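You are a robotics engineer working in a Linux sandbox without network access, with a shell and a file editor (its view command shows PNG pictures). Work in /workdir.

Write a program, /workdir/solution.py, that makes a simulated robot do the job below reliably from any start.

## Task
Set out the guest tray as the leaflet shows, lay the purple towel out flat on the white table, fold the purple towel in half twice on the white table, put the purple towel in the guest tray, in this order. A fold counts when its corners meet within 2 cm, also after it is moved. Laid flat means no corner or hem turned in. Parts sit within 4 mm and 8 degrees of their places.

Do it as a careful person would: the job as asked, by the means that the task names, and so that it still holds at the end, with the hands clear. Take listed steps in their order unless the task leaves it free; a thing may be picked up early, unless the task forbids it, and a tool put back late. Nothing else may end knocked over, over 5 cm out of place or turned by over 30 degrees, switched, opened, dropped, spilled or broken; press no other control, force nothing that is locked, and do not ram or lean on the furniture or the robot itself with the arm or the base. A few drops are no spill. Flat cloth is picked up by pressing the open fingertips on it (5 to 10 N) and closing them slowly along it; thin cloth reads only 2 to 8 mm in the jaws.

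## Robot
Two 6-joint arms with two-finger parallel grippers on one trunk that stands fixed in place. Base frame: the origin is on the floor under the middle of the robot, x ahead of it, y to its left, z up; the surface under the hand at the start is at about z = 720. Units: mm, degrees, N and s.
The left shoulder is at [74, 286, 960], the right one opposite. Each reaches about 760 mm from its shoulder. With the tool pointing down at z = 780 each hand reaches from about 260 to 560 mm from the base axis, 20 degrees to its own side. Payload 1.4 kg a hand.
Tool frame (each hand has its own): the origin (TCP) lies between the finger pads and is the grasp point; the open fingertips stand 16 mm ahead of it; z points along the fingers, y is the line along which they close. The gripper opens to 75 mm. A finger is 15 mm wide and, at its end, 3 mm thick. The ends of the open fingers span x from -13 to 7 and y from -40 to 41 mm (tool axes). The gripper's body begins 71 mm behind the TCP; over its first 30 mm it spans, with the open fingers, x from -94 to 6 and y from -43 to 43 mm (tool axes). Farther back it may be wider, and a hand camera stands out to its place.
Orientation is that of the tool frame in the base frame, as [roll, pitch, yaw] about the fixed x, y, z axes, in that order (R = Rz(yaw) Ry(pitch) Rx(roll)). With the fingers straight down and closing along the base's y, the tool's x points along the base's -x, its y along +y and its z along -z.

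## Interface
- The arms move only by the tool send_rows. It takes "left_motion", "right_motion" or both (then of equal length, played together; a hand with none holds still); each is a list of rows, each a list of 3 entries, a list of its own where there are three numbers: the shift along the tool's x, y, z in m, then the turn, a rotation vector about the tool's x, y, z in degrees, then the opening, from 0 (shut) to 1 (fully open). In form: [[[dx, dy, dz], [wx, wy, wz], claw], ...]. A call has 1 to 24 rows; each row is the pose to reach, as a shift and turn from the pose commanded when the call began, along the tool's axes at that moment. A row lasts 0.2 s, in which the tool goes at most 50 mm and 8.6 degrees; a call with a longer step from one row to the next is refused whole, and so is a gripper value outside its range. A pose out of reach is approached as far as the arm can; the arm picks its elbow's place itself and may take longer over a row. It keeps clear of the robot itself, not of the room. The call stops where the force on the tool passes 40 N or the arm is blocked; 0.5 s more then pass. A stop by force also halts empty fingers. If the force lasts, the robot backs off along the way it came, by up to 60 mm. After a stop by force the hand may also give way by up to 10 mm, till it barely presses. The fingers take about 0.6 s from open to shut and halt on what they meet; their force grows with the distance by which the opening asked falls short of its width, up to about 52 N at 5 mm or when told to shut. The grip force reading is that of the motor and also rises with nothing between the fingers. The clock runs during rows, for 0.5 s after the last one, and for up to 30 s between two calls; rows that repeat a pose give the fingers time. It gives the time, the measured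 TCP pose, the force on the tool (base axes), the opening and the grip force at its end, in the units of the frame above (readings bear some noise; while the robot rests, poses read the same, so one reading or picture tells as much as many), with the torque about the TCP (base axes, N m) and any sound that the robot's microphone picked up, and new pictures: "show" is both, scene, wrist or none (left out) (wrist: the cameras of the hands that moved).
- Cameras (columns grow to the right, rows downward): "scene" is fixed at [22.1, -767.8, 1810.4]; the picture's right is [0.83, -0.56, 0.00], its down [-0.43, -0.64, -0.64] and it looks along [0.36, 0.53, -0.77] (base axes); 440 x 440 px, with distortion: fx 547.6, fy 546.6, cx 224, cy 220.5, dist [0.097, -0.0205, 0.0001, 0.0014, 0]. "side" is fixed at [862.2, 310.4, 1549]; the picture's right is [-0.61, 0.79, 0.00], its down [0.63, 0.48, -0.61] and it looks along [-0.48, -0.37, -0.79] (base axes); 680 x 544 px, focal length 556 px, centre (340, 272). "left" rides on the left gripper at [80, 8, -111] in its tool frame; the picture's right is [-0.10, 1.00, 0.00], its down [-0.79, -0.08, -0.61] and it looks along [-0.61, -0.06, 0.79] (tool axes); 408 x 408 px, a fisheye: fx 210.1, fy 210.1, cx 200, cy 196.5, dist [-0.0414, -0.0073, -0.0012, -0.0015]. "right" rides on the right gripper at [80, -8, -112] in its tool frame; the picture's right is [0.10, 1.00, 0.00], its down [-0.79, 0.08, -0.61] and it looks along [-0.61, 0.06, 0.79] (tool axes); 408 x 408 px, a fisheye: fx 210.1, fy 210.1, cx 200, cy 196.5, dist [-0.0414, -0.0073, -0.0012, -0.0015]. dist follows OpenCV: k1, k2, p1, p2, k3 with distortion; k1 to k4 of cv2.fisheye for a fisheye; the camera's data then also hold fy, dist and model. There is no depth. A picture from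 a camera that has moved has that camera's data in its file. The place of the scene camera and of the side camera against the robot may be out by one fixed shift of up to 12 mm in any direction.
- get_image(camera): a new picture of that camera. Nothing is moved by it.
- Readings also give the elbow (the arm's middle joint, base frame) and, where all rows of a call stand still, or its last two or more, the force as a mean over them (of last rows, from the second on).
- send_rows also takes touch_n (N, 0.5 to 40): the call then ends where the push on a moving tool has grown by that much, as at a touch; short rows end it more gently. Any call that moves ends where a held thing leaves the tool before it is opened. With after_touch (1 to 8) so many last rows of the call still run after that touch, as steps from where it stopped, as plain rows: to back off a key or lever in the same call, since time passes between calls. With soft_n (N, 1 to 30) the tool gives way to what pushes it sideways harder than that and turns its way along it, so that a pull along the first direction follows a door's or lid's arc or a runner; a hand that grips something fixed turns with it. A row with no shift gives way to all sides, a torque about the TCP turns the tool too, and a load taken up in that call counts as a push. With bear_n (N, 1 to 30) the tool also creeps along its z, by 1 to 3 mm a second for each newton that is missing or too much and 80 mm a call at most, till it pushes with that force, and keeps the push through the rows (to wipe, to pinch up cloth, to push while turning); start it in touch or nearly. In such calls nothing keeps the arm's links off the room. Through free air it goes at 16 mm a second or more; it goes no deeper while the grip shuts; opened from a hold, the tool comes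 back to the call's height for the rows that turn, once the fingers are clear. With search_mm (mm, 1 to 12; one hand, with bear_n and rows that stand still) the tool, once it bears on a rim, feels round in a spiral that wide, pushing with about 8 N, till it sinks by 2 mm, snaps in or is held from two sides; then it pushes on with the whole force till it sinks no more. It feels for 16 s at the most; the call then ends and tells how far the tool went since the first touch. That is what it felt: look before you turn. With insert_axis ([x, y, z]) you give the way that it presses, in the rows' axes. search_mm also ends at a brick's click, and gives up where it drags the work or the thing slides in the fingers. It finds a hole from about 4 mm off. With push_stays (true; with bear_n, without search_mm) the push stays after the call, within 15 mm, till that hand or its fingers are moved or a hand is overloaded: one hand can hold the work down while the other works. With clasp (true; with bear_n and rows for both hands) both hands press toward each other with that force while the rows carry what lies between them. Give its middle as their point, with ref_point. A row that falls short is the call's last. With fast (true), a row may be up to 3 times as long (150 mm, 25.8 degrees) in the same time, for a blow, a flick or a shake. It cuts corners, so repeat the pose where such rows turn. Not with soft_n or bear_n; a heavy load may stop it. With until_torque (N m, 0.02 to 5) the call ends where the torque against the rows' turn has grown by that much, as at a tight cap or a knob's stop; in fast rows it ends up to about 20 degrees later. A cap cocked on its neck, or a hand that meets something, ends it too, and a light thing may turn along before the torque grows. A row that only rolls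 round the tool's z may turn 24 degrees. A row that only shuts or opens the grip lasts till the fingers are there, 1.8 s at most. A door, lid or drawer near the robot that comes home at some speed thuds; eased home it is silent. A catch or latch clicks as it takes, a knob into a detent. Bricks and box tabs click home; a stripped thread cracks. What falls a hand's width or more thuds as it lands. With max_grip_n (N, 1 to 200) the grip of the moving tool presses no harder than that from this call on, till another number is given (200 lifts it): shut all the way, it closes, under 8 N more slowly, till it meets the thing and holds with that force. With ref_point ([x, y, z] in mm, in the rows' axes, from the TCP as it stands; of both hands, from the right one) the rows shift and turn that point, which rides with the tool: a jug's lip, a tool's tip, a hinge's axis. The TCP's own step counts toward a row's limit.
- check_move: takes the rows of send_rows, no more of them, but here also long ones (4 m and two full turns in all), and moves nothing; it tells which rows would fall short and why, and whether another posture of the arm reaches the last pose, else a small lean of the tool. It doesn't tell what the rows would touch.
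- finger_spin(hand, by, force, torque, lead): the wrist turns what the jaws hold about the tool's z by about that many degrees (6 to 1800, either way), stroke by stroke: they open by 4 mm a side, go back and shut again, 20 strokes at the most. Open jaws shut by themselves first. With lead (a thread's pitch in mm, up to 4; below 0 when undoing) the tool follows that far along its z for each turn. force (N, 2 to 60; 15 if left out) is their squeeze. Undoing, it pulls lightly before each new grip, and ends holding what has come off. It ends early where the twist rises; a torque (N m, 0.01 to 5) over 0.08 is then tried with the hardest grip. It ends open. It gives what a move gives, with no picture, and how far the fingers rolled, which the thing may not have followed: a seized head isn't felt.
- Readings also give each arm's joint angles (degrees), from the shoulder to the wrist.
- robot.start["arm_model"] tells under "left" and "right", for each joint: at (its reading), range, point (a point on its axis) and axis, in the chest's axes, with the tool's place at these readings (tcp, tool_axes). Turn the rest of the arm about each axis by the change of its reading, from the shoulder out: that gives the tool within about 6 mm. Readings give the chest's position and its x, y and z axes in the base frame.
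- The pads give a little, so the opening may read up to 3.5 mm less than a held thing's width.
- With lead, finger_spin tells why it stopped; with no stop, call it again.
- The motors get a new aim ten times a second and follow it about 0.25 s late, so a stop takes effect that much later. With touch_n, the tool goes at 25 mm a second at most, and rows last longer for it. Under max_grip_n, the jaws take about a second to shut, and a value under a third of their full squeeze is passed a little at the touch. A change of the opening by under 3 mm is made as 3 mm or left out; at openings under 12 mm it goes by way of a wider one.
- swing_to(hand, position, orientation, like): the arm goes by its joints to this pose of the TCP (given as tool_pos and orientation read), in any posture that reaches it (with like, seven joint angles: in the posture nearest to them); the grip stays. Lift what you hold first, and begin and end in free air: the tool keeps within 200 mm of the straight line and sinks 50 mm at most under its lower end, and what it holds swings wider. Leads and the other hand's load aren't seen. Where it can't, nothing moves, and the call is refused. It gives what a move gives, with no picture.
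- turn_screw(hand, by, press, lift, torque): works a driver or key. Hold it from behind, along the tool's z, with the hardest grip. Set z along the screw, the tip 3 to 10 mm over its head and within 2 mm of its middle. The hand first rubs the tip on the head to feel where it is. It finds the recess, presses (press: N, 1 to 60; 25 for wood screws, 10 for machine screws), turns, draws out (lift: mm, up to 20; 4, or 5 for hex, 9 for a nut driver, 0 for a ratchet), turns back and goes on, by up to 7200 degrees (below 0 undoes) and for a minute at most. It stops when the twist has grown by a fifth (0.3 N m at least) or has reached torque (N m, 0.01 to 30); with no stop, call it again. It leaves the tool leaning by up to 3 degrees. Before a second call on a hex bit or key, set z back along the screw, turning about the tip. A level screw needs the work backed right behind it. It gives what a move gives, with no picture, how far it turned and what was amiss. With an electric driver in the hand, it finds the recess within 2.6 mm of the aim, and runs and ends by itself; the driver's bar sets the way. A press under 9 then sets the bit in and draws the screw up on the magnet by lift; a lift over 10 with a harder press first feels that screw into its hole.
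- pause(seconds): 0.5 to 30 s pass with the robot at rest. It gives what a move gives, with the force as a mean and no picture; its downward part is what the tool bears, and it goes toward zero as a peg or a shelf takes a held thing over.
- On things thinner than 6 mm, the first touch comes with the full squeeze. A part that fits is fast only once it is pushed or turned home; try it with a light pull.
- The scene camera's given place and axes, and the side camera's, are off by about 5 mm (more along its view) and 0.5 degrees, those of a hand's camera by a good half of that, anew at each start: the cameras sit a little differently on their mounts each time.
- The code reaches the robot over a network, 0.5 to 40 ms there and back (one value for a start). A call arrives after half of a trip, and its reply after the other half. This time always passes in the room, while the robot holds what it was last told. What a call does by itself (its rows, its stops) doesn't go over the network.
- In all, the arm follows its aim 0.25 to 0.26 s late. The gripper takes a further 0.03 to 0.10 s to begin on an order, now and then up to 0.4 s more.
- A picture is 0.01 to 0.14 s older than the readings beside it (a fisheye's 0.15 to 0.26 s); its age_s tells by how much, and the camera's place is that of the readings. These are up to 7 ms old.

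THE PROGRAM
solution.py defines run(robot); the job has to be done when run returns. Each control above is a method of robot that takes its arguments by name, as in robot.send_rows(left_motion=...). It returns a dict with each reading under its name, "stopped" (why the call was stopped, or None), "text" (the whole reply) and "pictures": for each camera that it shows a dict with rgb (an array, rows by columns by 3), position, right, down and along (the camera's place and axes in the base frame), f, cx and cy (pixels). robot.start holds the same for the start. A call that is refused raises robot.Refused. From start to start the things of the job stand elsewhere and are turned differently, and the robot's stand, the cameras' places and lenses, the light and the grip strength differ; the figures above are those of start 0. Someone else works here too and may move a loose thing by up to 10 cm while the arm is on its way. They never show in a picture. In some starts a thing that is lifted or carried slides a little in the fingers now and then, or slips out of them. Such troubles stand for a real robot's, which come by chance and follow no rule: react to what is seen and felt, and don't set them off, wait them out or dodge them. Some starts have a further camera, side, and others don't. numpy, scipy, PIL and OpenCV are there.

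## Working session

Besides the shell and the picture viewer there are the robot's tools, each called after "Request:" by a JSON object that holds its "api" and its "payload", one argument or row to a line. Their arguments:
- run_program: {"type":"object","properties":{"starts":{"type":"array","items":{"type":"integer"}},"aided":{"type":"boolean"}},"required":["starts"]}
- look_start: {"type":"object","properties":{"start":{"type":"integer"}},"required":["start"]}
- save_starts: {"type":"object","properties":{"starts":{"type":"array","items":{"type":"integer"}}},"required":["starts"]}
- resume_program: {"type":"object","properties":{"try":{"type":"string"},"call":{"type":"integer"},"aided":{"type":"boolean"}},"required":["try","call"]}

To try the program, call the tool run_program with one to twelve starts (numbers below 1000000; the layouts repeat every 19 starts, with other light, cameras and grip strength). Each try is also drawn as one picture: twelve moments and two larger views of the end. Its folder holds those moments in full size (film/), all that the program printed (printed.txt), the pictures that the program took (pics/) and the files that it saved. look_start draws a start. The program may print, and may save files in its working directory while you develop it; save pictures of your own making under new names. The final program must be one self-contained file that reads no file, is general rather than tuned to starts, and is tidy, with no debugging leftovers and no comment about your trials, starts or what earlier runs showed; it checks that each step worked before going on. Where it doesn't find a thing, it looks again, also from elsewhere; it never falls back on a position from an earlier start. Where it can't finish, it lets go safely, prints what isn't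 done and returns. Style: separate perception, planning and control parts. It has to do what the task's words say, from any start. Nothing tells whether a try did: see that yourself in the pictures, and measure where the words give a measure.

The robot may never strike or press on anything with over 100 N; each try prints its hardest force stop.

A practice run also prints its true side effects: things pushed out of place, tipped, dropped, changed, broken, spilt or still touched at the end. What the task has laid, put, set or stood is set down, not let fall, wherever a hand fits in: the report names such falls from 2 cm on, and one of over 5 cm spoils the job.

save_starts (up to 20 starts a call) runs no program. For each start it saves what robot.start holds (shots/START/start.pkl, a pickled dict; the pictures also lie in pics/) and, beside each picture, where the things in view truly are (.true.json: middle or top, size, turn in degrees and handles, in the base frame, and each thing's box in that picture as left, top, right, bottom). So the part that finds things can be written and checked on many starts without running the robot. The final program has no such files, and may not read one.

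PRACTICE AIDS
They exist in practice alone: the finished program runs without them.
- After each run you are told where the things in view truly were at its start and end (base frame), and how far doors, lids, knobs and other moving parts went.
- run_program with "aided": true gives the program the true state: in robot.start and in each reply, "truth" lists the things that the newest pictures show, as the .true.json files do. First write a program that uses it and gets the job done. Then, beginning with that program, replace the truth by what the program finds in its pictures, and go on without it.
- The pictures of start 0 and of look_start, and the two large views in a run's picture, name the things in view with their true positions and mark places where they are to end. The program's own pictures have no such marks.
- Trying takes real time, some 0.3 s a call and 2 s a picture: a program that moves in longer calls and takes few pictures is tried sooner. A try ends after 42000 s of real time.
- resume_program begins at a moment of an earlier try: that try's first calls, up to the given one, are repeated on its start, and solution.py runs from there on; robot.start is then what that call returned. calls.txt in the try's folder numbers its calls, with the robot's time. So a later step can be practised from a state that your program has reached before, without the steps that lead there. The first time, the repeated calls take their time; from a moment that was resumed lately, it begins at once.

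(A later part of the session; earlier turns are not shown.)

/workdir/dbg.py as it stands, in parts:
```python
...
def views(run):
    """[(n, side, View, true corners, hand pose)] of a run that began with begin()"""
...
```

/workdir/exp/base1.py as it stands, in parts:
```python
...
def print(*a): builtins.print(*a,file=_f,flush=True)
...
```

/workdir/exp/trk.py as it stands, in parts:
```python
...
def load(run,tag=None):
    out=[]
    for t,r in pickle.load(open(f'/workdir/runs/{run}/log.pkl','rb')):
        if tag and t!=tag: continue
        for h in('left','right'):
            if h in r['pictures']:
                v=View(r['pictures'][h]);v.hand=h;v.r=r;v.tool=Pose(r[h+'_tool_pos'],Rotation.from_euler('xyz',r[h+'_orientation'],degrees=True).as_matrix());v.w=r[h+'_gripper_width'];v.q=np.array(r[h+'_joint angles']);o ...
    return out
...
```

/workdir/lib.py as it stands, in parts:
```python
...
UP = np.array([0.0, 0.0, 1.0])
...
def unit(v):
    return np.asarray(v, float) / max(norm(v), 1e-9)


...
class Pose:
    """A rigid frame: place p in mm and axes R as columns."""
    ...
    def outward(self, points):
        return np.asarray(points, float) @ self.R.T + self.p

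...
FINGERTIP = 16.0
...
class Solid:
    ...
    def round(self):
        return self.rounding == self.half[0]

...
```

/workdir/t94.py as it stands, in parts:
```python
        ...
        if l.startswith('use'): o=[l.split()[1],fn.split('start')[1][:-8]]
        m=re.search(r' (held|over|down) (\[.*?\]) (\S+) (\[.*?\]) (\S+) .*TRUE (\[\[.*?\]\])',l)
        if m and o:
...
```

```bash
cd /workdir; cat src/i_towel_plan.py
```

```text
# =============================================================================
# Planning: the towel
# =============================================================================


def turned(way, degrees):
    return turn([0, 0, degrees])[:2, :2] @ way


class Workplace:
    """Where the towel is worked on: left of the board, clear of the robot, in reach of both hands."""

    def __init__(self, board):
        self.board_side = board.p[1] + BOARD_HALF[1]
        self.right = float(np.clip(20.0, self.board_side + 45, self.board_side + 100))
        self.middle = self.right + TOWEL_WIDTH / 2
        self.near = max(240.0, board.p[0] - BOARD_HALF[0] - 10)
        self.far = 682.0
        self.turned = vec(428.0, self.middle - 20)
        self.right_hand_far = self.board_side < 25
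        self.stacked = vec(self.near + (115 if self.right_hand_far else 130), max(self.board_side + 118, 75.0))
        self.stacked_heading = -15.0 if self.right_hand_far else 15.0
        self.viewpoints = {1: (340, 520), 2: (350, 480), 4: (405,)}
        self.bounds = vec(130.0, self.board_side - 120), vec(800.0, self.board_side + 520)


class Pull:
    """Fingertips pressed on the cloth draw it along. They begin at `start`, and each leg adds stations."""

    def __init__(self, start, yaw):
        self.stations = [(start, yaw)]

    def by(self, shift, swing=0.0):
        start, yaw = self.stations[-1]
        count = math.ceil(max(norm(shift) / 45, abs(swing) / 12))
        self.stations += [(start + shift * k / count, yaw + swing * k / count) for k in range(1, count + 1)]
        return self

    def around(self, lever, swing):
        """Swings about the point that lies `lever` from the fingers."""
        start, yaw = self.stations[-1]
        for angle in np.linspace(0, swing, math.ceil(abs(swing) / 12) + 1)[1:]:
            self.stations.append((start + lever - turned(lever, angle), yaw + angle))
        return self

    def poses(self, model, z):
        poses = []
        for place, yaw in self.stations:
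            clear_of_body = min(0.0, (place[0] - 295) * 0.3) * max(0.0, math.cos(math.radians(yaw)))
            poses.append(tips_level_at(model, at_height(place, z), yaw, clear_of_body))
        return poses

    def room(self, model):
        return min(model.room(pose) for pose in self.poses(model, TABLE))


def flattening_pulls(towel, place):
    """Pulls that take the towel further toward lying flat in its place, the best first; none once it does."""
    far, near = (towel.far_right + towel.far_left) / 2, (towel.near_right + towel.near_left) / 2
    far_way = -left_of(unit(towel.far_left - towel.far_right))
    near_way = -left_of(unit(towel.near_left - towel.near_right))
    slack = TOWEL_LENGTH - towel.lengths
    misplaced = (min(towel.near_right[0], towel.near_left[0]) < 218 or towel.near_right[0] > place.near + 75
                 or abs(heading(near_way)) > 14 or not -30 < near[1] - place.middle < 45)
    if slack.max() < 14 and not misplaced:
        return []
    ends = [(far - far_way * 22, far_way, vec(place.far - 22, place.middle + 10)),
            (near + near_way * 22, near_way, vec(place.near + 10, place.middle))]
    to_place = [Pull(start, heading(way)).by(end - start, -heading(way)) for start, way, end in ends[0 if place.far - far[0] > 30 else 1:]]
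    if slack.min() > 40 or misplaced:
        return to_place
    side = towel.left * (1 if slack[1] > slack[0] else -1)
    pulls = []
    for aside in (80, 40):
        for corners, way, limit in (((towel.near_right, towel.near_left), -towel.ahead, place.near + 10),
                                    ((towel.far_right, towel.far_left), towel.ahead, place.far - 22)):
            along = unit(corners[1] - corners[0]) * np.sign(side @ towel.left)
            start = (corners[0] + corners[1]) / 2 + along * aside - way * 22
            length = min(slack.max() + 25, (limit - start[0]) / way[0])
            pulls += [(length * share + aside / 4, Pull(start, heading(towel.ahead)).by(way * length * share))
                      for share in (1.0, 0.7) if length * share > 15]
    return [pull for _, pull in sorted(pulls, key=lambda pull: -pull[0])] + to_place


def tow(towel, swing, target):
    """The pull that turns the towel by `swing` and takes its middle nearest to the target.

    Drawn by one edge, the cloth follows like a trailer: it stays flat, and turns about a point beyond its middle.
    The pressed hand trails its aim, which counts in a pull that is nearly straight.
    """
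    choices = []
    for way, half in zip((towel.ahead, towel.left, -towel.ahead, -towel.left), np.tile(towel.half, 2)):
        hitch = half - 30
        if hitch < 55 and abs(swing) > 20:
            continue
        pivot = 0.32 * norm(towel.half) ** 2 / hitch
        rest = target - towel.middle - pivot * (turned(way, swing) - way)
        drawn = way * np.clip(rest @ way, 0, 140)
        lag = way * (15.0 if abs(swing) < 15 and norm(drawn) > 4 else 0.0)
        yaw = wrap(heading(way) + swing / 2 + 20, 180) - 20 - swing / 2
        choices.append((norm(rest - drawn), Pull(towel.middle + way * hitch, yaw).by(drawn + lag).around(-way * (hitch + pivot), swing)))
    return min(choices, key=lambda choice: choice[0])[1]


def next_turn(towel, place, leeway):
    """The pull that takes the doubled towel further toward lying with its hems on the right; None once it does."""
    across_stripes = towel.ahead if towel.hems[0] else towel.left
    swing = -45 - wrap(heading(across_stripes) + 45, 180)
    if abs(swing) > 65:
        return tow(towel, swing / 2, towel.middle + vec(38 if swing < 0 else -5, 90))
    off = towel.middle - place.turned
    near = min(towel.near_left[0], towel.near_right[0])
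    if max(abs(swing) - 14, 262 - near, off[0] - 50, abs(off[1]) - 38) < leeway:
        return None
    return tow(towel, swing, place.turned)


def next_stack_turn(towel, place, leeway):
    """The pull that takes the folded towel further toward lying with its hems farthest; None once it does."""
    across_stripes = towel.ahead if towel.hems[0] else towel.left
    swing = 45 - wrap(heading(across_stripes) - place.stacked_heading + 45, 180)
    if abs(swing) > 50:
        return tow(towel, swing / 2, place.stacked + vec(25, 25))
    off = towel.middle - place.stacked
    if max(abs(swing) - 9, abs(off[0] - 7) - 18, abs(off[1] - 3) - 19) < leeway:
        return None
    return tow(towel, swing, place.stacked)


@dataclass(eq=False)
class End:
    """A corner of the towel beside which a hand pinches, and how the hand stands there."""

    arm: object
    corner: np.ndarray
    flank: int              # 1 for a corner on the left, -1 on the right
    yaw: float
    lean: float
    inset: float            # from the corner along the edge to the fingers
    least: float            # the opening at which the fingers hold every layer
    tilt: float = 0.0       # lowers the finger that stands on the table
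    tip_over: float = 0.0   # more tilt that keeps it there while the fingers shut
    creep: float = 0.0      # how far the hand is held back from creeping toward the corner meanwhile
    inward: int = 1         # 1 at the near edge, -1 at the far one
    drift: float = 0.0      # how far to the left of its goal the corner is aimed
    short: float = 0.0      # how far before its goal the hand stops
    goal: np.ndarray = None
    spot: np.ndarray = None  # where the pressed fingertips have shut,
    tuck: float = 0.0       # how wide the tuck between them was then,
    pinched: Pose = None    # and the hand's pose once it no longer pressed


class Edge:
    """The towel is pinched beside two corners: one finger stands on the table and one on the cloth, `bite`
    from the edge, and they shut on the tuck that rises between them."""

    def __init__(self, towel, layers, ends, bite, opening):
        self.layers, self.ends, self.bite, self.opening = layers, ends, bite, opening
        self.arms, self.hems, self.way = [end.arm for end in ends], towel.hems, towel.ahead
        self.top = TABLE + layers * LAYER
        self.follow, self.force, self.pace = opening / 4, 8.0, 8.0

    def side(self, end):
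        return left_of(self.way) * end.flank

    def inward(self, end):
        return self.way * end.inward

    def yaw(self, end):
        return heading(self.way) + end.yaw

    def pinch_pose(self, end, shut=False):
        middle = (end.corner + self.inward(end) * (self.bite - self.opening / 2 + shut * self.follow)
                  - self.side(end) * (end.inset + shut * end.creep))
        level = TABLE + 1 + 0.42 * self.opening * math.sin(math.radians(end.tilt))
        tilt = self.inward(end) * (end.tilt + shut * end.tip_over)
        return tips_level_at(end.arm.model, at_height(middle, level), self.yaw(end), end.lean, tilt)

    def shut_pose(self, end):
        """Where the hand goes while it shuts, from the height at which it has come to stand."""
        return self.pinch_pose(end, True).shifted(UP * (end.arm.stand.p[2] - self.pinch_pose(end).p[2]))


class Fold(Edge):
    """The near edge is lifted and laid over onto the far edge. Its tucks unroll the way that it is carried."""

    length = hover = line = sweep = None

    @property
    def free(self):
        return self.length / 2 - self.bite

    def raised(self, middle):
        """Poses that lift the edge and draw the rest of the cloth till its middle is near the fold's line."""
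        middle = middle + self.way * (self.line - middle[0]) / self.way[0]
        span = norm(self.ends[0].arm.tip[:2] - self.ends[1].arm.tip[:2]) + sum(end.inset for end in self.ends)
        poses = {}
        for end in self.ends:
            place = middle - self.way * 38 + self.side(end) * (span / 2 - end.inset)
            end.goal = place + self.way * (self.length / 2 + 38) + self.side(end) * end.inset
            high = tips_at(end.arm.model, at_height(place, TABLE + 1.42 * self.free - 19), self.yaw(end), end.lean)
            poses[end.arm] = [end.arm.pose.shifted(UP * 30), high]
        return poses

    def square_to_goals(self):
        self.way = left_of(unit(self.ends[0].goal - self.ends[1].goal))

    def to_go(self, end):
        return (end.goal - end.arm.tip[:2]) @ self.way

    def pose(self, end, short, height):
        place = end.goal - self.way * short - self.side(end) * end.inset + left_of(self.way) * end.drift
        return tips_at(end.arm.model, at_height(place, self.top + height), self.yaw(end), end.lean)

    def arc(self, end, slack=0.0):
        """Keeps the lifted cloth just slack enough that the fold doesn't roll beyond the middle."""
        heights = np.linspace(self.free, self.hover, 4)
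        return [self.pose(end, height + self.bite + spare + slack, height) for height, spare in zip(heights, (22, 4, -8, -17))]


class FirstFold(Fold):
    """Hem onto hem. The upper layer becomes the inside of the second fold and has the shorter way round it,
    so its right corner is laid a little inside the lower one."""

    length, hover, line, sweep = TOWEL_LENGTH, 58.0, 292.0, 15.0

    def __init__(self, towel, left, right):
        super().__init__(towel, 1, [End(right, towel.near_right, -1, 90.0, 12.0, 30.0, 1.5, drift=16.6, short=-14.5),
                                    End(left, towel.near_left, 1, 90.0, 0.0, 20.0, 1.5, drift=-1.0, short=-12.0)], 30.0, 48.0)

    def raised(self, middle):
        """Allows for where the right hand has pinched, and for its tuck: a wide one leaves the corner farther out."""
        end = self.ends[0]
        end.inset = (end.corner - end.spot) @ self.side(end)
        end.drift += 0.3 * min(end.tuck, 9.0)
        return super().raised(middle)

    def pose(self, end, short, height):
        """The tuck sits a little way up the fingers, so it swings aside where the hand has to lean to reach."""
        pose, left = super().pose(end, short, height), at_height(left_of(self.way), 0)
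        return pose.shifted(left * 7.3 * ((pose.R[:, 2] - end.pinched.R[:, 2]) @ left))

    def shortfall(self, end, stripe):
        """By how much the hovering hem would miss its goal: by the hand's place, and by the stripe behind it."""
        by_hand = self.to_go(end) - (43.0 if end.flank > 0 else 55.0)
        if stripe is None:
            return by_hand
        trust, bulge = (0.85, 7.0) if end.flank > 0 else (0.4, 3.0)
        return by_hand + trust * (stripe - 2 * STRIPE_PITCH - bulge - by_hand)


class SecondFold(Fold):
    """Across the doubled towel, whose hems lie on the right. The hands lean apart to fit beside each other.
    A wide, slow pinch well in from the hems takes both layers alike, so that neither hangs slack."""

    length, hover, line, sweep = TOWEL_WIDTH, 48.0, 312.0, 25.0

    def __init__(self, towel, left, right):
        super().__init__(towel, 2, [End(right, towel.near_right, -1, 90.0, 25.0, 37.0, 5.0, tilt=6.0, drift=-2.0, short=47.5),
                                    End(left, towel.near_left, 1, 90.0, -20.0, 26.0, 5.0, tilt=6.0, drift=-1.0, short=47.0)], 54.0, 68.0)
        self.follow, self.pace = 24.0, 5.5

    def arc(self, end, slack=0.0):
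        return super().arc(end, slack + (3.0 if end.flank > 0 else 8.0))


class Carry(Edge):
    """The folded towel is pinched at both its ends beside its open side, and carried between the hands like a
    stretcher. Only its closed side hangs down, so the layers can't shift at the corners.

    It is lifted toward that side and set down away from it, so that what hangs always trails. The hands lean
    apart to keep one's wrist clear of the other's forearm; the right one stands up again beside the bottles.
    """

    INSET, TILT = 44.0, 7.0
    HANGING = TOWEL_WIDTH / 2 - INSET
    FIRST_TOUCH, REST = -68.0, 70.0 - INSET

    def __init__(self, towel, place, bay, left, right):
        leans = ((12, 27, 8), (25, 35, 35)) if place.right_hand_far else ((28, 32, 8), (20, 25, 22))
        self.leans = dict(zip((right, left), leans))
        ends = [End(arm, towel.far_left, 1, yaw, self.leans[arm][0], self.INSET, 6.0, tilt=13.0, tip_over=15.0, inward=-1) if far else
                End(arm, towel.near_left, 1, yaw, self.leans[arm][0], self.INSET, 6.0, tilt=5.0 if arm is left else 9.0)
                for arm, yaw, far in ((right, 90.0, place.right_hand_far), (left, -90.0, not place.right_hand_far))]
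        super().__init__(towel, 4, ends, 47.0, 60.0)
        self.follow = (self.opening - 12) * 0.45
        self.bay, self.span = bay, None
        self.hem_end = min(ends, key=lambda end: end.inward)
        self.hem_end.creep = 6.5 if place.right_hand_far else 2.0

    def under_hems(self):
        end = self.hem_end
        return np.array([end.corner + self.inward(end) * u - self.side(end) * v for u in range(15, 50, 5) for v in range(8, 24, 5)])

    def held(self, end, point, yaw, lean, reach=tips_at):
        return reach(end.arm.model, point, yaw + end.yaw, lean, direction(yaw) * end.inward * self.TILT)

    def in_bay(self, end, along, height, spread=0.0):
        """The hand over the bay, from where the towel first touches (1) to where it rests (0)."""
        point = self.bay.outward((-end.inward * (self.span / 2 + spread), self.REST + along * (self.FIRST_TOUCH - self.REST), height))
        _, carrying, resting = self.leans[end.arm]
        return self.held(end, point, self.bay.yaw, resting + along * (carrying - resting), tips_at if along > 0.5 else tips_level_at)

    def way_over(self):
        tips = {end: end.pinched.outward(UP * FINGERTIP) for end in self.ends}
        self.span = -sum(tip[:2] @ self.inward(end) for end, tip in tips.items())
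        ways = {}
        for end in self.ends:
            lifts = [at_height(-self.side(end) * aside, up) * self.HANGING for aside, up in ((0.22, 0.55), (0.5, 0.85), (0.75, 1.2), (0.75, 1.65))]
            leans = np.linspace(lean_of(end.pinched), self.leans[end.arm][1], len(lifts))
            ways[end.arm] = [self.held(end, tips[end] + lift, heading(self.way), lean) for lift, lean in zip(lifts, leans)]
            ways[end.arm].append(self.in_bay(end, 1.0, 1.5 * self.HANGING))
        return ways

    def way_down(self):
        return {end.arm: [self.in_bay(end, along, up * self.HANGING) for along, up in ((1.0, 1.05), (0.62, 0.72), (0.25, 0.4), (0.0, 0.2))]
                for end in self.ends}

    def at_rest(self, spread=0.0):
        return {end.arm: self.in_bay(end, 0.0, 7.0, spread) for end in self.ends}


def at_level(pose, z):
    return Pose(at_height(pose.p, z), pose.R)
```

```bash
cd /workdir; awk '/TOWEL FLAT/,/TOWEL END/' runs/053_start234/out.txt | cut -c1-230 | head -90; cat t137.py
```

```text
#275 t=453 w=1607 TOWEL FLAT [[669, 47, 727], [668, 316, 723], [252, 312, 725], [261, 38, 723]] sides [269 416 274 408] top 728.0 open 1.0
#279 t=461 w=1632 corner [268,41] [266,42] TRUE [[669,47,727],[668,316,723],[252,312,725],[261,38,723]] 1.0
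#280 t=461 w=1633 corner [260,315] [250,314] TRUE [[669,47,727],[668,316,723],[252,312,725],[261,38,723]] 1.0
#282 t=464 w=1650 touched [272,71,728] [0,-1,7] | [256,293,726] [-3,2,15] |
#283 t=465 w=1661 pressed [272,71,728] [-1,-1,9] | [255,293,726] [-2,0,10] |
#283 t=465 w=1661 touch right 727.7 [-1,-1,9]
#283 t=465 w=1661 touch left 726.3 [-2,0,10]
#286 t=467 w=1680 corner [266,42] [267,41] TRUE [[669,47,727],[668,316,723],[252,312,725],[261,38,723]] 1.0
#287 t=467 w=1681 corner [250,314] [254,311] TRUE [[669,47,727],[668,316,723],[252,312,725],[261,38,723]] 1.0
#290 t=470 w=1705 touched [272,70,728] [0,-1,7] | [261,292,724] [0,0,8] |
#291 t=471 w=1717 pressed [272,69,727] [0,-1,10] | [261,292,723] [0,1,7] |
#292 t=473 w=1742 pinched [284,70,727] [-2,-1,10] 3.9 | [274,292,723] [-1,1,9] 7.5 |
#295 t=478 w=1794 goal [498,45] [528,47]
#296 t=478 w=1796 goal [496,314] [514,315] TRUE [[524,43,727],[513,312,723],[248,301,955],[254,50,944]] 0.68
#298 t=482 w=1839 goal [528,47] [528,42]
#299 t=482 w=1841 goal [514,315] [511,307] TRUE [[524,43,727],[513,312,723],[443,305,797],[441,64,781]] 0.54
#299 t=482 w=1841 short (np.float64(24.6),79) (np.float64(29.2),69)
#301 t=483 w=1855 goal [528,42] [529,42]
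#302 t=483 w=1857 goal [511,307] [511,306] TRUE [[524,43,727],[513,312,723],[463,296,797],[460,63,781]] 0.52
#302 t=483 w=1857 short (np.float64(9.0),61) (np.float64(11.6),49)
#304 t=485 w=1871 goal [529,42] [530,41]
#305 t=485 w=1874 goal [511,306] [511,307] TRUE [[524,43,727],[513,312,723],[471,296,797],[464,59,770]] 0.52
#305 t=485 w=1874 short (np.float64(6.6),57) (np.float64(5.7),42)
#307 t=488 w=1903 low [0,0,-1] [2,0,0]
#314 t=501 w=1957 survey [[512,43],[502,307],[304,323],[318,36]] [193,199] [288,264] TRUE [[523,42,726],[513,312,723],[518,298,728],[529,62,738]] 0.5
#314 t=501 w=1957 TOWEL FOLD1 [[523, 42, 726], [513, 312, 723], [518, 298, 728], [529, 62, 738]] sides [270  15 236  24] top 754.0 open 0.5
#316 t=505 w=1977 touched [341,179,727] [0,0,7] |
#317 t=506 w=1987 pressed [341,179,727] [1,-1,7] |
#318 t=509 w=2029 drawn [341,179] -1 | [400,319] -46 | [384,313,726] [-4,-2,8] z 726
#324 t=516 w=2064 survey [[420,87],[588,293],[460,439],[273,240]] [213,194] [274,265] TRUE [[416,88,726],[600,290,723],[595,276,728],[433,99,738]] 0.52
#326 t=520 w=2092 touched [483,212,725] [-2,0,5] |
#327 t=521 w=2104 pressed [483,212,725] [0,-1,7] |
#328 t=526 w=2171 drawn [484,212] -47 | [423,81] -90 | [442,80,729] [4,0,7] z 724
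#334 t=534 w=2215 survey [[572,67],[580,265],[303,247],[308,49]] [265,278] [198,198] TRUE [[306,38,726],[578,58,723],[564,52,728],[326,34,739]] 0.51
#334 t=534 w=2215 TOWEL TURNED [[306, 38, 726], [578, 58, 723], [564, 52, 728], [326, 34, 739]] sides [272  16 238  24] top 745.0 open 0.51
#338 t=542 w=2237 corner [308,49] [304,38] TRUE [[306,38,726],[578,58,723],[564,52,728],[326,34,739]] 0.51
#339 t=542 w=2238 corner [303,247] [294,243] TRUE [[306,38,726],[578,58,723],[564,52,728],[326,34,739]] 0.51
#342 t=545 w=2263 touched [321,75,730] [0,-1,7] | [313,217,726] [-3,3,6] |
#343 t=546 w=2274 pressed [320,74,730] [1,0,8] | [313,218,725] [-2,4,14] |
#344 t=549 w=2321 pinched [339,77,732] [-3,-3,11] 7.8 | [339,213,726] [-1,1,10] 7.3 |
#347 t=553 w=2374 goal [453,58] [472,70]
#348 t=553 w=2376 goal [440,257] [467,277] TRUE [[272,59,799],[477,70,723],[465,64,728],[297,51,842]] 0.38
#350 t=556 w=2411 goal [472,70] [468,66]
#351 t=556 w=2413 goal [467,277] [469,273] TRUE [[359,84,777],[470,68,723],[458,63,728],[384,74,818]] 0.28
#353 t=558 w=2449 low [0,5,5] [-1,-2,1]
#358 t=569 w=2513 survey [[487,64],[475,264],[346,269],[355,56]] [132,129] [214,201] TRUE [[484,63,743],[478,66,723],[467,60,728],[477,60,734]] 0.26
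#358 t=569 w=2513 TOWEL FOLD2 [[484, 63, 743], [478, 66, 723], [467, 60, 728], [477, 60, 734]] sides [21 13 11 11] top 758.0 open 0.26
#360 t=575 w=2542 touched [414,236,733] [-1,-1,7] |
#361 t=576 w=2554 pressed [414,236,733] [1,-1,7] |
#362 t=579 w=2599 drawn [416,237] -89 | [332,208] -52 | [347,216,735] [3,2,8] z 732
#366 t=583 w=2628 survey [[500,115],[374,273],[267,199],[398,31]] [132,130] [214,202] TRUE [[499,114,743],[493,112,723],[487,101,728],[495,107,734]] 0.26
#368 t=588 w=2653 touched [341,214,734] [-1,-1,9] |
#369 t=588 w=2666 pressed [341,214,734] [1,0,7] |
#370 t=592 w=2713 drawn [341,214] -53 | [290,139] -15 | [292,153,735] [1,3,10] z 733
#374 t=596 w=2744 survey [[446,36],[476,163],[281,216],[242,90]] [211,202] [132,131] TRUE [[476,164,743],[472,160,723],[474,147,728],[477,157,734]] 0.26
#374 t=596 w=2744 TOWEL STACKED [[476, 164, 743], [472, 160, 723], [474, 147, 728], [477, 157, 734]] sides [20 14 12 11] top 754.0 open 0.26
#378 t=605 w=2769 hems [477,164] -6.7 TRUE [[476,164,743],[472,160,723],[474,147,728],[477,157,734]] 0.26
#381 t=609 w=2806 touched [443,128,732] [0,-1,6] | [288,168,729] [-3,1,10] |
#382 t=610 w=2818 pressed [442,127,730] [-1,-2,8] | [287,169,729] [-2,1,10] |
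#383 t=613 w=2877 pinched [431,133,733] [1,0,8] 11.4 | [314,159,732] [-3,1,14] 11.4 |
#386 t=616 w=2949 peeled 0 11.2 TRUE [[414,139,827],[426,138,775],[419,127,779],[427,132,788]] 0.18
#387 t=616 w=2952 held [405,105,777] 11.2 [306,143,782] 10.7 [0,0,0] [1,2,-1] TRUE [[414,139,827],[426,138,775],[419,127,779],[427,132,788]] 0.18
#390 t=623 w=3064 over [417,-178,873] 10.9 [304,-178,873] 10.7 [0,3,0] [-2,1,-1] TRUE [[414,-129,915],[427,-139,865],[424,-151,872],[429,-142,878]] 0.18
#392 t=626 w=3142 down [422,-80,757] 10.9 [307,-91,759] 10.7 [2,-1,1] [-3,-2,2] TRUE [[419,-22,782],[432,-47,737],[429,-56,749],[434,-46,751]] 0.19
#393 t=628 w=3174 touched [423,-80,750] [-1,0,6] | [305,-89,754] [0,0,6] |
#394 t=629 w=3201 pressed [423,-80,751] [-2,0,6] | [305,-88,754] [0,-2,4] |
#395 t=631 w=3242 spread [437,-82,743] [-2,0,5] | [287,-79,747] [2,-1,4] |
#400 t=640 w=3286 TOWEL END [[452, -29, 772], [446, -45, 737], [455, -51, 748], [456, -38, 759]] sides [38 15 17 16] top 776.0 open 0.24
import sys,re,glob,pickle,numpy as np
from lib import *
np.set_printoptions(precision=2,suppress=True,linewidth=220)
V=lambda l:[np.array(eval(x),float) for x in re.findall(r'(?<![\[,])\[-?\d+,-?\d+(?:,-?\d+)?\]',l.split('TRUE')[0])]
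def poses(d):
    f=open(d+'/views.pkl','rb');o=[]
    while True:
        try: x=pickle.load(f)
        except Exception: return o
        o.append((x['n'],x['side'],Pose(*x['hand'])))
R=[];names='res y dlean lean0 w ins run52'.split()
for run0 in sys.argv[1:]:
  for d in sorted(glob.glob(f'runs/{run0}_start*')):
    out=open(f'{d}/out.txt').read()
    a=re.search(r'#(\d+) .*TOWEL FLAT (\[\[.*?\]\])',out);b=re.search(r'#(\d+) .*TOWEL FOLD1 (\[\[.*?\]\])',out)
    if not b: continue
    F=np.array(eval(b[2]),float);S=out[a.start():b.start()].split('\n')
    left=unit((F[1]-F[0])[:2]);bb=(F[3]-F[0])[:2]@left
    P=[l for l in S if ' pinched ' in l]
    if len(P)>1: continue
    w=float(re.findall(r'\] (\S+) \|',P[0])[0]);Cn=[l for l in S if ' corner ' in l];ins=(V(P[0])[0][:2]-V(Cn[-2])[-1])@left-30
    drift={'046':9,'047':16,'048':16,'049':18,'050':18,'051':19.5,'052':18+0.6*min(w,9)+ins}[run0]
    Q=[p for n,s,p in poses(d) if s=='right' and int(a[1])<n<int(b[1])]
    l=lambda p:np.degrees(np.arcsin(p.R[1,2]))
    R.append([bb-drift,F[0,1],l(Q[-1])-l(Q[0]),l(Q[0]),w,ins,run0=='052'])
R=np.array(R,float);print(len(R),dict(zip(names,np.corrcoef(R.T)[0].round(2).tolist())));print(R.mean(0),R.std(0))
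for cols in ('y','dlean','w','ins','w ins','y w ins','dlean w ins','dlean w ins run52','y w ins run52'):
    X=np.c_[np.ones(len(R)),R[:,[names.index(c) for c in cols.split()]]];c=np.linalg.lstsq(X,R[:,0],rcond=None)[0];print(cols,c.round(3).tolist(),(R[:,0]-X@c).std().round(2))
print(R[np.argsort(R[:,1])][::6,1:4].T)
```

```bash
cd /workdir; cat > t156.py <<'E'
import sys,re,glob,pickle,numpy as np
from lib import *
np.set_printoptions(precision=1,suppress=True,linewidth=220)
V=lambda l:[np.array(eval(x),float) for x in re.findall(r'(?<![\[,])\[-?\d+,-?\d+(?:,-?\d+)?\]',l.split('TRUE')[0])]
T=lambda l:np.array(eval(re.search(r'TRUE (\[\[.*?\]\])',l)[1]),float)
def poses(d):
    f=open(d+'/views.pkl','rb');o=[]
    while True:
        try: x=pickle.load(f)
        except Exception: return o
        o.append((x['n'],x['side'],Pose(*x['hand'])))
rows=[]
for run0 in sys.argv[1:]:
  for d in sorted(glob.glob(f'runs/{run0}_start*')):
    out=open(f'{d}/out.txt').read()
    a=re.search(r'#(\d+) .*TOWEL FLAT (\[\[.*?\]\])',out);b=re.search(r'#(\d+) .*TOWEL FOLD1 (\[\[.*?\]\])',out)
    if not b: continue
    F=np.array(eval(b[2]),float);F0=np.array(eval(a[2]),float);S=out[a.start():b.start()].split('\n')
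    left=unit((F[1]-F[0])[:2])
    P=[l for l in S if ' pinched ' in l]
    if len(P)>1: continue
    w=[float(x) for x in re.findall(r'\] (\S+) \|',P[0])];Cn=[l for l in S if ' corner ' in l];G=[l for l in S if ' goal ' in l]
    Q={s:[p.outward(UP*FINGERTIP)[:2] for n,s_,p in poses(d) if s_==s and int(a[1])<n<int(b[1])] for s in('right','left')}
    r=dict(id=run0+d[-3:],a=(F[2]-F[1])[:2]@left,b=(F[3]-F[0])[:2]@left,wR=w[0],wL=w[1])
    for s,k,own,goal,sg in(('R',0,3,0,1),('L',1,2,1,-1)):
        r['cerr'+s]=(V(Cn[-2+k])[-1]-F0[own,:2])@left
        r['ins'+s]=sg*(V(P[0])[2*k][:2]-F0[own,:2])@left
        gs=G[k::2];ts=[T(l) for l in G[1::2]]
        r['g0'+s]=(V(gs[0])[-1]-ts[0][goal,:2])@left;r['g1'+s]=(V(gs[-1])[-1]-ts[-1][goal,:2])@left
        tips=Q['right' if s=='R' else 'left'];tips=[t for t in tips][2:2+len(gs)]
        r['h0'+s]=sg*(tips[0]-ts[0][own,:2])@left;r['h1'+s]=sg*(tips[-1]-ts[-1][own,:2])@left
        r['tip'+s]=(tips[-1]-V(gs[-1])[-1])@left
        r['rel'+s]=(F[own]-ts[-1][own])[:2]@left
    rows.append(r)
K=[k for k in rows[0] if k!='id'];M=np.array([[r[k] for k in K] for r in rows])
for run0 in sys.argv[1:]:
    m=M[[r['id'].startswith(run0) for r in rows]];print(run0,len(m),' '.join(f'{k}={x:.1f}±{s:.1f}' for k,x,s in zip(K,m.mean(0),m.std(0))))
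Z=M.copy()
for run0 in sys.argv[1:]:
    i=[r['id'].startswith(run0) for r in rows];Z[i]-=Z[i].mean(0)
C=np.corrcoef(Z.T)
for t in 'a','b': print(t,{k:round(float(c),2) for k,c in zip(K,C[K.index(t)])})
pickle.dump((K,M,Z,[r['id'] for r in rows]),open('tmp/f1.pkl','wb'))
E
python t156.py 047 048 049 050 051 052 053
```

```text
047 12 a=-4.9±2.7 b=12.4±3.7 wR=5.4±1.5 wL=4.7±1.7 cerrR=4.8±2.5 insR=33.9±2.8 g0R=2.6±1.7 g1R=-1.1±1.0 h0R=25.0±3.7 h1R=25.2±5.0 tipR=45.0±2.0 relR=-7.1±4.4 cerrL=0.6±2.1 insL=19.4±2.4 g0L=3.6±1.8 g1L=-2.2±2.6 h0L=7.0±2.9 h1L=9.7±3.9 tipL=-21.8±1.3 relL=9.6±3.6
048 12 a=-4.2±3.2 b=13.4±3.3 wR=6.1±1.7 wL=4.3±1.7 cerrR=4.8±1.9 insR=33.6±2.3 g0R=2.4±1.6 g1R=-1.8±1.6 h0R=25.4±2.4 h1R=25.7±3.6 tipR=46.9±1.8 relR=-6.7±4.5 cerrL=0.9±1.8 insL=19.4±1.6 g0L=3.4±1.9 g1L=-2.1±2.7 h0L=7.0±3.0 h1L=9.9±3.8 tipL=-22.0±1.1 relL=10.3±3.3
049 12 a=-4.1±1.7 b=14.1±2.4 wR=5.4±1.8 wL=3.7±1.2 cerrR=4.9±2.0 insR=33.8±3.1 g0R=2.8±2.2 g1R=-1.7±1.7 h0R=23.9±4.0 h1R=24.0±4.2 tipR=47.1±1.5 relR=-8.1±5.0 cerrL=1.1±1.9 insL=19.6±1.6 g0L=3.6±1.8 g1L=-2.6±2.2 h0L=7.4±2.3 h1L=10.4±3.1 tipL=-21.6±1.6 relL=10.0±2.5
050 12 a=-4.8±3.6 b=14.0±2.2 wR=5.3±1.9 wL=4.6±2.1 cerrR=4.9±1.6 insR=34.0±3.1 g0R=2.3±2.0 g1R=-1.7±1.7 h0R=24.1±4.4 h1R=24.2±4.9 tipR=46.9±1.5 relR=-7.7±4.6 cerrL=1.6±2.1 insL=19.0±2.4 g0L=3.9±1.6 g1L=-1.7±2.8 h0L=7.4±1.6 h1L=10.2±2.0 tipL=-21.9±0.6 relL=8.9±4.6
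051 12 a=-3.9±2.2 b=14.3±4.1 wR=5.7±1.9 wL=4.2±1.9 cerrR=5.2±1.9 insR=34.3±2.7 g0R=2.2±1.2 g1R=-1.8±1.9 h0R=23.4±3.9 h1R=23.9±4.9 tipR=49.4±1.6 relR=-9.1±3.7 cerrL=2.0±2.3 insL=18.5±2.2 g0L=4.8±2.0 g1L=-0.9±2.4 h0L=8.6±4.2 h1L=11.1±4.6 tipL=-21.8±0.8 relL=8.1±3.8
052 12 a=-5.2±4.6 b=16.5±3.9 wR=5.9±1.6 wL=5.1±2.0 cerrR=4.2±1.7 insR=33.2±2.9 g0R=1.7±1.0 g1R=-2.0±1.5 h0R=24.6±3.9 h1R=25.1±4.4 tipR=49.8±2.3 relR=-7.4±6.1 cerrL=2.0±2.2 insL=18.4±2.2 g0L=4.6±2.2 g1L=-0.6±2.8 h0L=6.3±2.3 h1L=8.3±2.9 tipL=-21.5±1.1 relL=8.9±5.3
053 11 a=-7.6±4.3 b=16.4±2.0 wR=6.0±1.7 wL=5.2±2.0 cerrR=4.9±1.7 insR=34.0±2.3 g0R=2.7±1.4 g1R=-0.9±1.5 h0R=24.6±3.5 h1R=25.6±4.4 tipR=46.6±2.2 relR=-4.5±4.4 cerrL=1.5±1.7 insL=18.7±1.6 g0L=3.7±1.7 g1L=-1.1±2.1 h0L=8.0±2.2 h1L=10.0±2.7 tipL=-21.9±1.4 relL=5.6±4.8
a {'a': 1.0, 'b': -0.14, 'wR': -0.02, 'wL': -0.35, 'cerrR': -0.13, 'insR': -0.1, 'g0R': -0.05, 'g1R': -0.1, 'h0R': -0.07, 'h1R': -0.02, 'tipR': 0.21, 'relR': -0.2, 'cerrL': 0.15, 'insL': -0.0, 'g0L': 0.23, 'g1L': 0.11, 'h0L': -0.16, 'h1L': -0.13, 'tipL': 0.17, 'relL': 0.79}
b {'a': -0.14, 'b': 1.0, 'wR': -0.13, 'wL': -0.27, 'cerrR': -0.35, 'insR': -0.45, 'g0R': 0.02, 'g1R': 0.19, 'h0R': -0.33, 'h1R': -0.25, 'tipR': -0.21, 'relR': 0.41, 'cerrL': 0.36, 'insL': -0.25, 'g0L': 0.15, 'g1L': 0.09, 'h0L': -0.33, 'h1L': -0.3, 'tipL': 0.1, 'relL': 0.01}
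```

```bash
cd /workdir; python t45.py 051 | cut -c1-170; python t45.py 052 | cut -c1-170; cat src/f_towel.py | sed -n 1,167p
```

```text
(u hemward, v outward, z) bottom to top
190 w8.1/3.1 1:[3,-4,7|1,10,14] w7.8/8.8 F[3,0,5|1,5,13|-5,-6,24]=13 S[2,0,6|-3,6,11|-5,-7,24]=13 w10.1/8.8 E[-3,2,5|-4,12,11|-4,-1,24]=13
191 w3.7/5.4 1:[6,-8,5|2,20,13] w6.8/8.8 F[5,-4,5|4,-2,12|4,-2,23]=6 S[5,-2,5|1,1,12|0,2,23]=6 w10.2/12.2 E[-2,-3,6|-2,5,12|-3,10,21]=13
192 w4.2/2.8 1:[-1,-2,6|-3,9,16] w8.3/8.0 F[0,0,6|-2,3,11|3,-17,23]=21 S[-1,0,6|-2,3,11|-3,-16,22]=19 w13.7/11.0 E[-5,5,4|-10,10,12|5,-7,11]=23
193 w8.3/2.9 1:[5,-6,5|0,15,14] w8.6/8.3 F[4,-3,5|-1,3,11|1,3,20]=8 S[2,-4,6|0,-2,12|2,-3,19]=4 w11.9/10.4 E[-3,9,9|-3,13,15|0,16,22]=16
194 w7.8/3.0 1:[4,-2,4|1,13,14] w7.3/8.1 F[3,0,5|1,-1,11|-1,-15,21]=16 S[2,2,5|0,0,11|-3,-12,21]=15 w12.2/10.8 E[1,5,5|0,5,11|-3,-2,18]=8
195 w4.0/3.0 1:[4,-6,5|3,21,14] w7.6/8.4 F[3,-1,5|4,5,10|-2,8,25]=10 S[2,-2,5|4,4,11|-1,9,22]=11 w11.4/9.2 E[-2,9,3|0,18,9|-2,26,22]=26
197 w3.9/3.2 1:[-3,-3,6|1,13,11] w7.3/8.3 F[-5,3,5|0,0,15|-1,-7,23]=11 S[-6,2,5|-4,1,14|0,-5,26]=9 w8.5/12.7 E[-6,6,5|-6,5,12|-7,2,18]=8
199 w7.8/8.3 1:[3,-3,5|-1,9,16] w8.0/8.7 F[1,1,5|-1,2,15|0,-12,23]=14 S[0,2,6|-3,3,14|2,-10,21]=14 w8.8/11.2 E[-8,6,5|-9,6,14|-7,-6,19]=12
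200 w4.0/3.2 1:[0,-5,6|-2,20,12] w7.7/8.5 F[-1,1,6|1,0,12|-2,2,20]=4 S[-2,2,6|-1,3,12|-2,4,18]=4 w11.7/12.4 E[-14,8,5|-11,11,10|-6,13,19]=16
205 w7.5/7.5 1:[1,-6,6|-4,16,14] w7.8/8.0 F[-1,2,6|1,-8,12|1,-16,23]=18 S[-2,4,5|-2,-7,12|0,-16,26]=20 w11.0/12.0 E[-7,6,3|-2,-3,13|-5,0,22]=10
206 w4.2/5.3 1:[2,-1,5|2,15,11] w7.2/8.0 F[2,2,6|3,5,13|4,-13,21]=18 S[0,3,6|-2,7,13|5,-8,20]=17 w10.3/10.3 E[-1,6,6|-2,12,15|-2,-2,27]=14
208 w5.1/3.0 1:[-5,-1,7|-1,11,12] w6.9/8.3 F[-6,4,6|-5,8,16|-4,-12,24]=20 S[-7,3,6|-9,8,15|-2,-10,23]=19 w11.4/11.7 E[-5,3,5|-6,7,17|-4,-8,20]=15
(u hemward, v outward, z) bottom to top
210 w3.9/5.7 1:[-3,-1,6|-5,9,12] w7.5/8.7 F[-3,4,5|-2,8,12|0,-7,23]=15 S[-5,2,4|-6,7,12|1,-8,24]=17 w12.0/11.4 E[-6,1,5|-5,6,21|-2,-4,22]=10
211 w5.4/2.7 1:[0,-5,6|-1,20,12] w7.5/8.2 F[0,-1,6|-1,0,12|1,-1,22]=2 S[-2,0,6|-3,1,12|0,0,20]=3 w11.2/11.6 E[-6,5,5|-8,7,11|-4,13,19]=14
212 w4.0/8.0 1:[-1,-1,10|-3,14,15] w8.0/8.4 F[-2,2,5|-3,2,11|0,-16,22]=18 S[-2,3,5|-4,4,11|-1,-16,22]=20 w9.6/11.6 E[-5,7,3|-11,13,20|-3,0,25]=17
214 w3.8/2.9 1:[6,-10,5|6,20,12] w8.1/6.7 F[5,-4,6|3,0,12|2,0,22]=6 S[2,-5,6|1,1,11|1,2,22]=7 w11.3/8.7 E[-4,10,5|-3,17,12|-3,22,29]=22
215 w3.9/5.7 1:[0,-2,6|-1,12,15] w7.2/8.7 F[-3,2,5|-3,9,11|-3,-3,25]=12 S[-3,4,5|-3,10,11|-4,-1,25]=11 w12.0/9.0 E[-7,9,5|-7,16,11|-4,5,21]=17
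217 w7.2/3.0 1:[3,-3,5|-1,17,13] w8.1/9.0 F[2,2,5|3,4,18|5,3,27]=6 S[2,1,5|2,4,18|4,3,27]=5 w11.8/10.0 E[-3,5,4|-1,9,14|3,12,21]=12
218 w7.1/7.1 1:[2,-4,6|3,14,12] w8.2/10.9 F[0,3,6|7,-8,16|8,-14,22]=19 S[-2,4,6|5,-6,15|9,-12,25]=19 w10.2/12.2 E[-5,0,10|3,-1,14|4,-5,19]=10
220 w7.2/3.0 1:[2,-5,6|-1,23,13] w6.6/8.7 F[1,-2,6|3,-8,12|4,-11,23]=12 S[0,0,6|1,-7,11|2,-9,23]=9 w13.2/12.0 E[-3,-1,6|-1,-1,11|-3,4,17]=5
221 w7.0/3.1 1:[3,1,5|-4,13,13] w7.5/8.8 F[2,4,5|3,2,12|2,-8,23]=12 S[1,6,5|0,5,11|-2,-7,22]=13 w12.1/8.4 E[-6,10,4|-4,10,10|-3,0,19]=12
222 w8.3/7.6 1:[4,-13,5|4,18,13] w7.7/8.1 F[3,-9,5|3,-4,12|0,-1,23]=9 S[1,-9,5|1,-2,12|-1,0,23]=9 w11.3/10.9 E[0,-8,5|5,0,10|6,6,17]=15
223 w7.5/5.4 1:[4,-5,5|12,19,13] w7.2/7.8 F[2,2,5|6,-1,11|-5,0,25]=11 S[2,1,5|4,-2,11|-7,2,25]=12 w12.0/9.3 E[-6,13,7|-6,15,15|-17,19,27]=25
226 w5.7/6.9 1:[4,-14,6|-3,19,12] w7.2/8.4 F[3,-10,5|-2,-12,13|1,-16,26]=16 S[1,-10,5|-4,-11,12|0,-14,23]=14 w11.1/10.8 E[3,-7,5|2,-9,11|-1,-3,17]=9


# =============================================================================
# Perception: the towel
# =============================================================================

CLOTH_RIM = 2.5
HEM_BAND = 7.5


def left_of(way):
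    return vec(-way[1], way[0])


class Line:
    """A line on the table through `point`; `normal` points off the cloth."""

    def __init__(self, point, normal):
        self.point, self.normal = np.array(point[:2], float), unit(normal)

    def beyond(self, point):
        return float((point[:2] - self.point) @ self.normal)

    def moved(self, distance):
        return Line(self.point + self.normal * distance, self.normal)

    def foot(self, point):
        return point[:2] - self.normal * self.beyond(point)

    def meet(self, other):
        return np.linalg.solve([self.normal, other.normal], [self.normal @ self.point, other.normal @ other.point])


def line_through(found, middle, normal, length):
    """The line through most of these (place along, offset from) a line by `middle`; None if too few agree."""
    if len(found) < 5:
        return None
    places, shifts = np.array(found).T
    weights = (np.abs(shifts - np.median(shifts)) < 4 + 0.1 * length) * 1.0
    design = np.c_[np.ones(len(places)), places]
    for scale in (6.0, 3.0, 2.0, 2.0):
        shift, slope = np.linalg.solve(design.T @ (design * weights[:, None]) + np.diag([1e-6, 150.0]), design.T @ (weights * shifts))
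        weights = 1 / (1 + ((shifts - shift - slope * places) / scale) ** 2) ** 2
    if weights.sum() < 3.5:
        return None
    return Line(middle + normal * (shift + 0.25), normal - slope * left_of(normal))


class ClothSight:
    """What a few pictures show of the purple cloth, asked for by places in the world."""

    def __init__(self, *views):
        self.views = views
        self.layers = []
        for view in views:
            purple = np.clip(view.saturation / 0.3 - 0.5, 0, 1) * view.coloured(268, 27, 0.0, 25)
            self.layers.append(np.dstack([purple, view.unknown()]).astype(np.float32))

    def purple(self, places, z):
        """From 0 to 1 at each place, as the nearest camera that sees it has it; nan where none does."""
        points = np.concatenate([places, np.full(places.shape[:-1] + (1,), z)], axis=-1)
        result, nearest = np.full(places.shape[:-1], np.nan), np.full(places.shape[:-1], np.inf)
        for view, layers in zip(self.views, self.layers):
            values = sample(layers, view.project(points))
            distance = np.linalg.norm(points - view.camera.p, axis=-1)
            better = (values[..., 1] < 0.1) & (distance < nearest)
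            result[better], nearest[better] = values[..., 0][better], distance[better]
        return result

    def _across(self, middle, normal, length, z, offsets):
        """Pairs of a place along the line through `middle` and the purple at these offsets from it."""
        along = np.arange(-length / 2, length / 2 + 1, 3.0)
        return zip(along, self.purple(middle + along[:, None, None] * left_of(normal) + offsets[None, :, None] * normal, z))

    def border(self, middle, normal, length, z, reach=20.0, outermost=False):
        """The line near `middle` where the purple ends toward `normal`; None if it isn't seen."""
        offsets, found = np.arange(-reach - 10, reach + 4, 0.5), []
        for place, profile in self._across(middle, normal, length, z, offsets):
            ends = [k for k in np.flatnonzero((profile[:-1] > 0.5) & (profile[1:] <= 0.5))
                    if 20 <= k < len(offsets) - 6 and (profile[k - 20:k] > 0.5).all() and (profile[k + 1:k + 6] <= 0.5).all()]
            if ends:
                found.append((place, offsets[ends].max() if outermost else min(offsets[ends], key=abs)))
        return line_through(found, middle, normal, length)

    def base(self, middle, normal, length, reach):
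        """Where the cloth meets the table, seen from beyond that edge: its cut side is purple even at a hem."""
        offsets, found = np.arange(-reach, reach + 4, 0.5), []
        for place, profile in self._across(middle, normal, length, TABLE + 1, offsets):
            last = np.flatnonzero(profile > 0.15).max(initial=-1)
            if 0 <= last < len(offsets) - 5 and not np.isnan(profile[last:last + 5]).any():
                found.append((place, offsets[last]))
        return line_through(found, middle, normal, length)

    def edge(self, middle, normal, length, z, reach=20.0, hem=False):
        """An outer edge of the cloth. At a hem a white band lies beyond the purple."""
        if hem and all(Line(middle, normal).beyond(view.camera.p) > 50 for view in self.views):
            return self.base(middle, normal, length, max(reach, 20.0))
        line = self.border(middle, normal, length, z, reach, outermost=not hem)
        return line and line.moved(HEM_BAND if hem else -CLOTH_RIM)

    def hems_beyond(self, middle, normal, z):
        """How far the outermost of several hems lies beyond `middle`, seen from over them; None if none is seen."""
        top, lower = self.border(middle, normal, 45.0, z, 35.0), self.base(middle, normal, 45.0, 36.0)
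        return top and max(HEM_BAND - top.beyond(middle), -lower.beyond(middle) - CLOTH_RIM if lower else -np.inf)

    def stripe(self, middle, normal, length, z, reach=28.0):
        near = self.border(middle - normal * STRIPE_WIDTH / 2, normal, length, z, reach)
        far = near and self.border(near.point + near.normal * STRIPE_WIDTH, -near.normal, length, z, 7.0)
        return far and Line((near.point + far.point) / 2, near.normal - far.normal)

    def corner(self, guess, way, side, z, reach, hems):
        """Where the edges that face `way` and `side` meet near the guess; None unless both are seen."""
        lines = [Line(guess, way), Line(guess, side)]
        for search in (reach, 8.0):
            for k in (1, 0):
                own, other = lines[k], lines[1 - k]
                middle = own.foot(own.meet(other) - other.normal * 45)
                lines[k] = self.edge(middle, own.normal, 66.0, z, search, hems[k])
                if lines[k] is None:
                    return None
        return lines[0].meet(lines[1])


class Outline:
    """The towel as it lies: its corners far right, far left, near left and near right, and the area it covers.

    `hems` tells whether the stripes run along its far edge, and whether along its right one.
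    """

    def __init__(self, corners, area, hems):
        self.corners, self.area, self.hems = np.array(corners), area, hems
        self.far_right, self.far_left, self.near_left, self.near_right = self.corners
        self.middle = self.corners.mean(axis=0)
        self.ahead = unit(self.far_right + self.far_left - self.near_left - self.near_right)
        self.left = left_of(self.ahead)
        self.half = vec(self.ahead @ (self.far_right + self.far_left - 2 * self.middle),
                        self.left @ (self.far_left + self.near_left - 2 * self.middle)) / 2
        self.lengths = vec(norm(self.far_right - self.near_right), norm(self.far_left - self.near_left))
        self.widths = vec(norm(self.near_left - self.near_right), norm(self.far_left - self.far_right))


def find_towel(sight, z, near_corner, far_corner):
    """The outline of the largest piece of purple cloth between these bounds; None unless it is seen well."""
    cell = 2.0
    places = np.stack(np.meshgrid(*[np.arange(low, high, cell) for low, high in zip(near_corner, far_corner)],
                                  indexing="ij"), axis=-1)
    purple = sight.purple(places, z)
    cloth = cv2.morphologyEx((purple > 0.5).astype(np.uint8), cv2.MORPH_OPEN, np.ones((3, 3)))
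    cloth = ndimage.binary_fill_holes(cv2.morphologyEx(cloth, cv2.MORPH_CLOSE, np.ones((11, 11)), borderValue=0))
    labels, count = ndimage.label(cloth)
    if count == 0:
        return None
    cloth = labels == 1 + np.argmax(np.bincount(labels.ravel())[1:])
    around = ndimage.binary_dilation(cloth, iterations=3) & ~cloth
    if cloth.sum() * cell ** 2 < 12000 or np.isnan(purple[around]).mean() > 0.25:
        return None
    slopes = np.array(np.gradient(cv2.GaussianBlur(np.nan_to_num(purple, nan=1.0), (0, 0), 1.5)))
    across_stripes = np.sum((slopes[0] + 1j * slopes[1])[ndimage.binary_erosion(cloth, iterations=6)] ** 2)
    grain = np.angle(across_stripes, deg=True) / 2
    ahead, hems = direction(wrap(grain, 90.0)), (abs(grain) < 45, abs(grain) >= 45)
    points, corners, reach = places[cloth], [], max(14.0, z - TABLE + 6)
    for end, flank in ((1, -1), (1, 1), (-1, 1), (-1, -1)):
        way, side = ahead * end, left_of(ahead) * flank
        rough = points[np.argmax(points @ (way + side))]
        fine = sight.corner(rough, way, side, z, reach, hems)
        corners.append(fine if fine is not None and norm(fine - rough) < reach else rough)
    return Outline(corners, cloth.sum() * cell ** 2, hems)
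```

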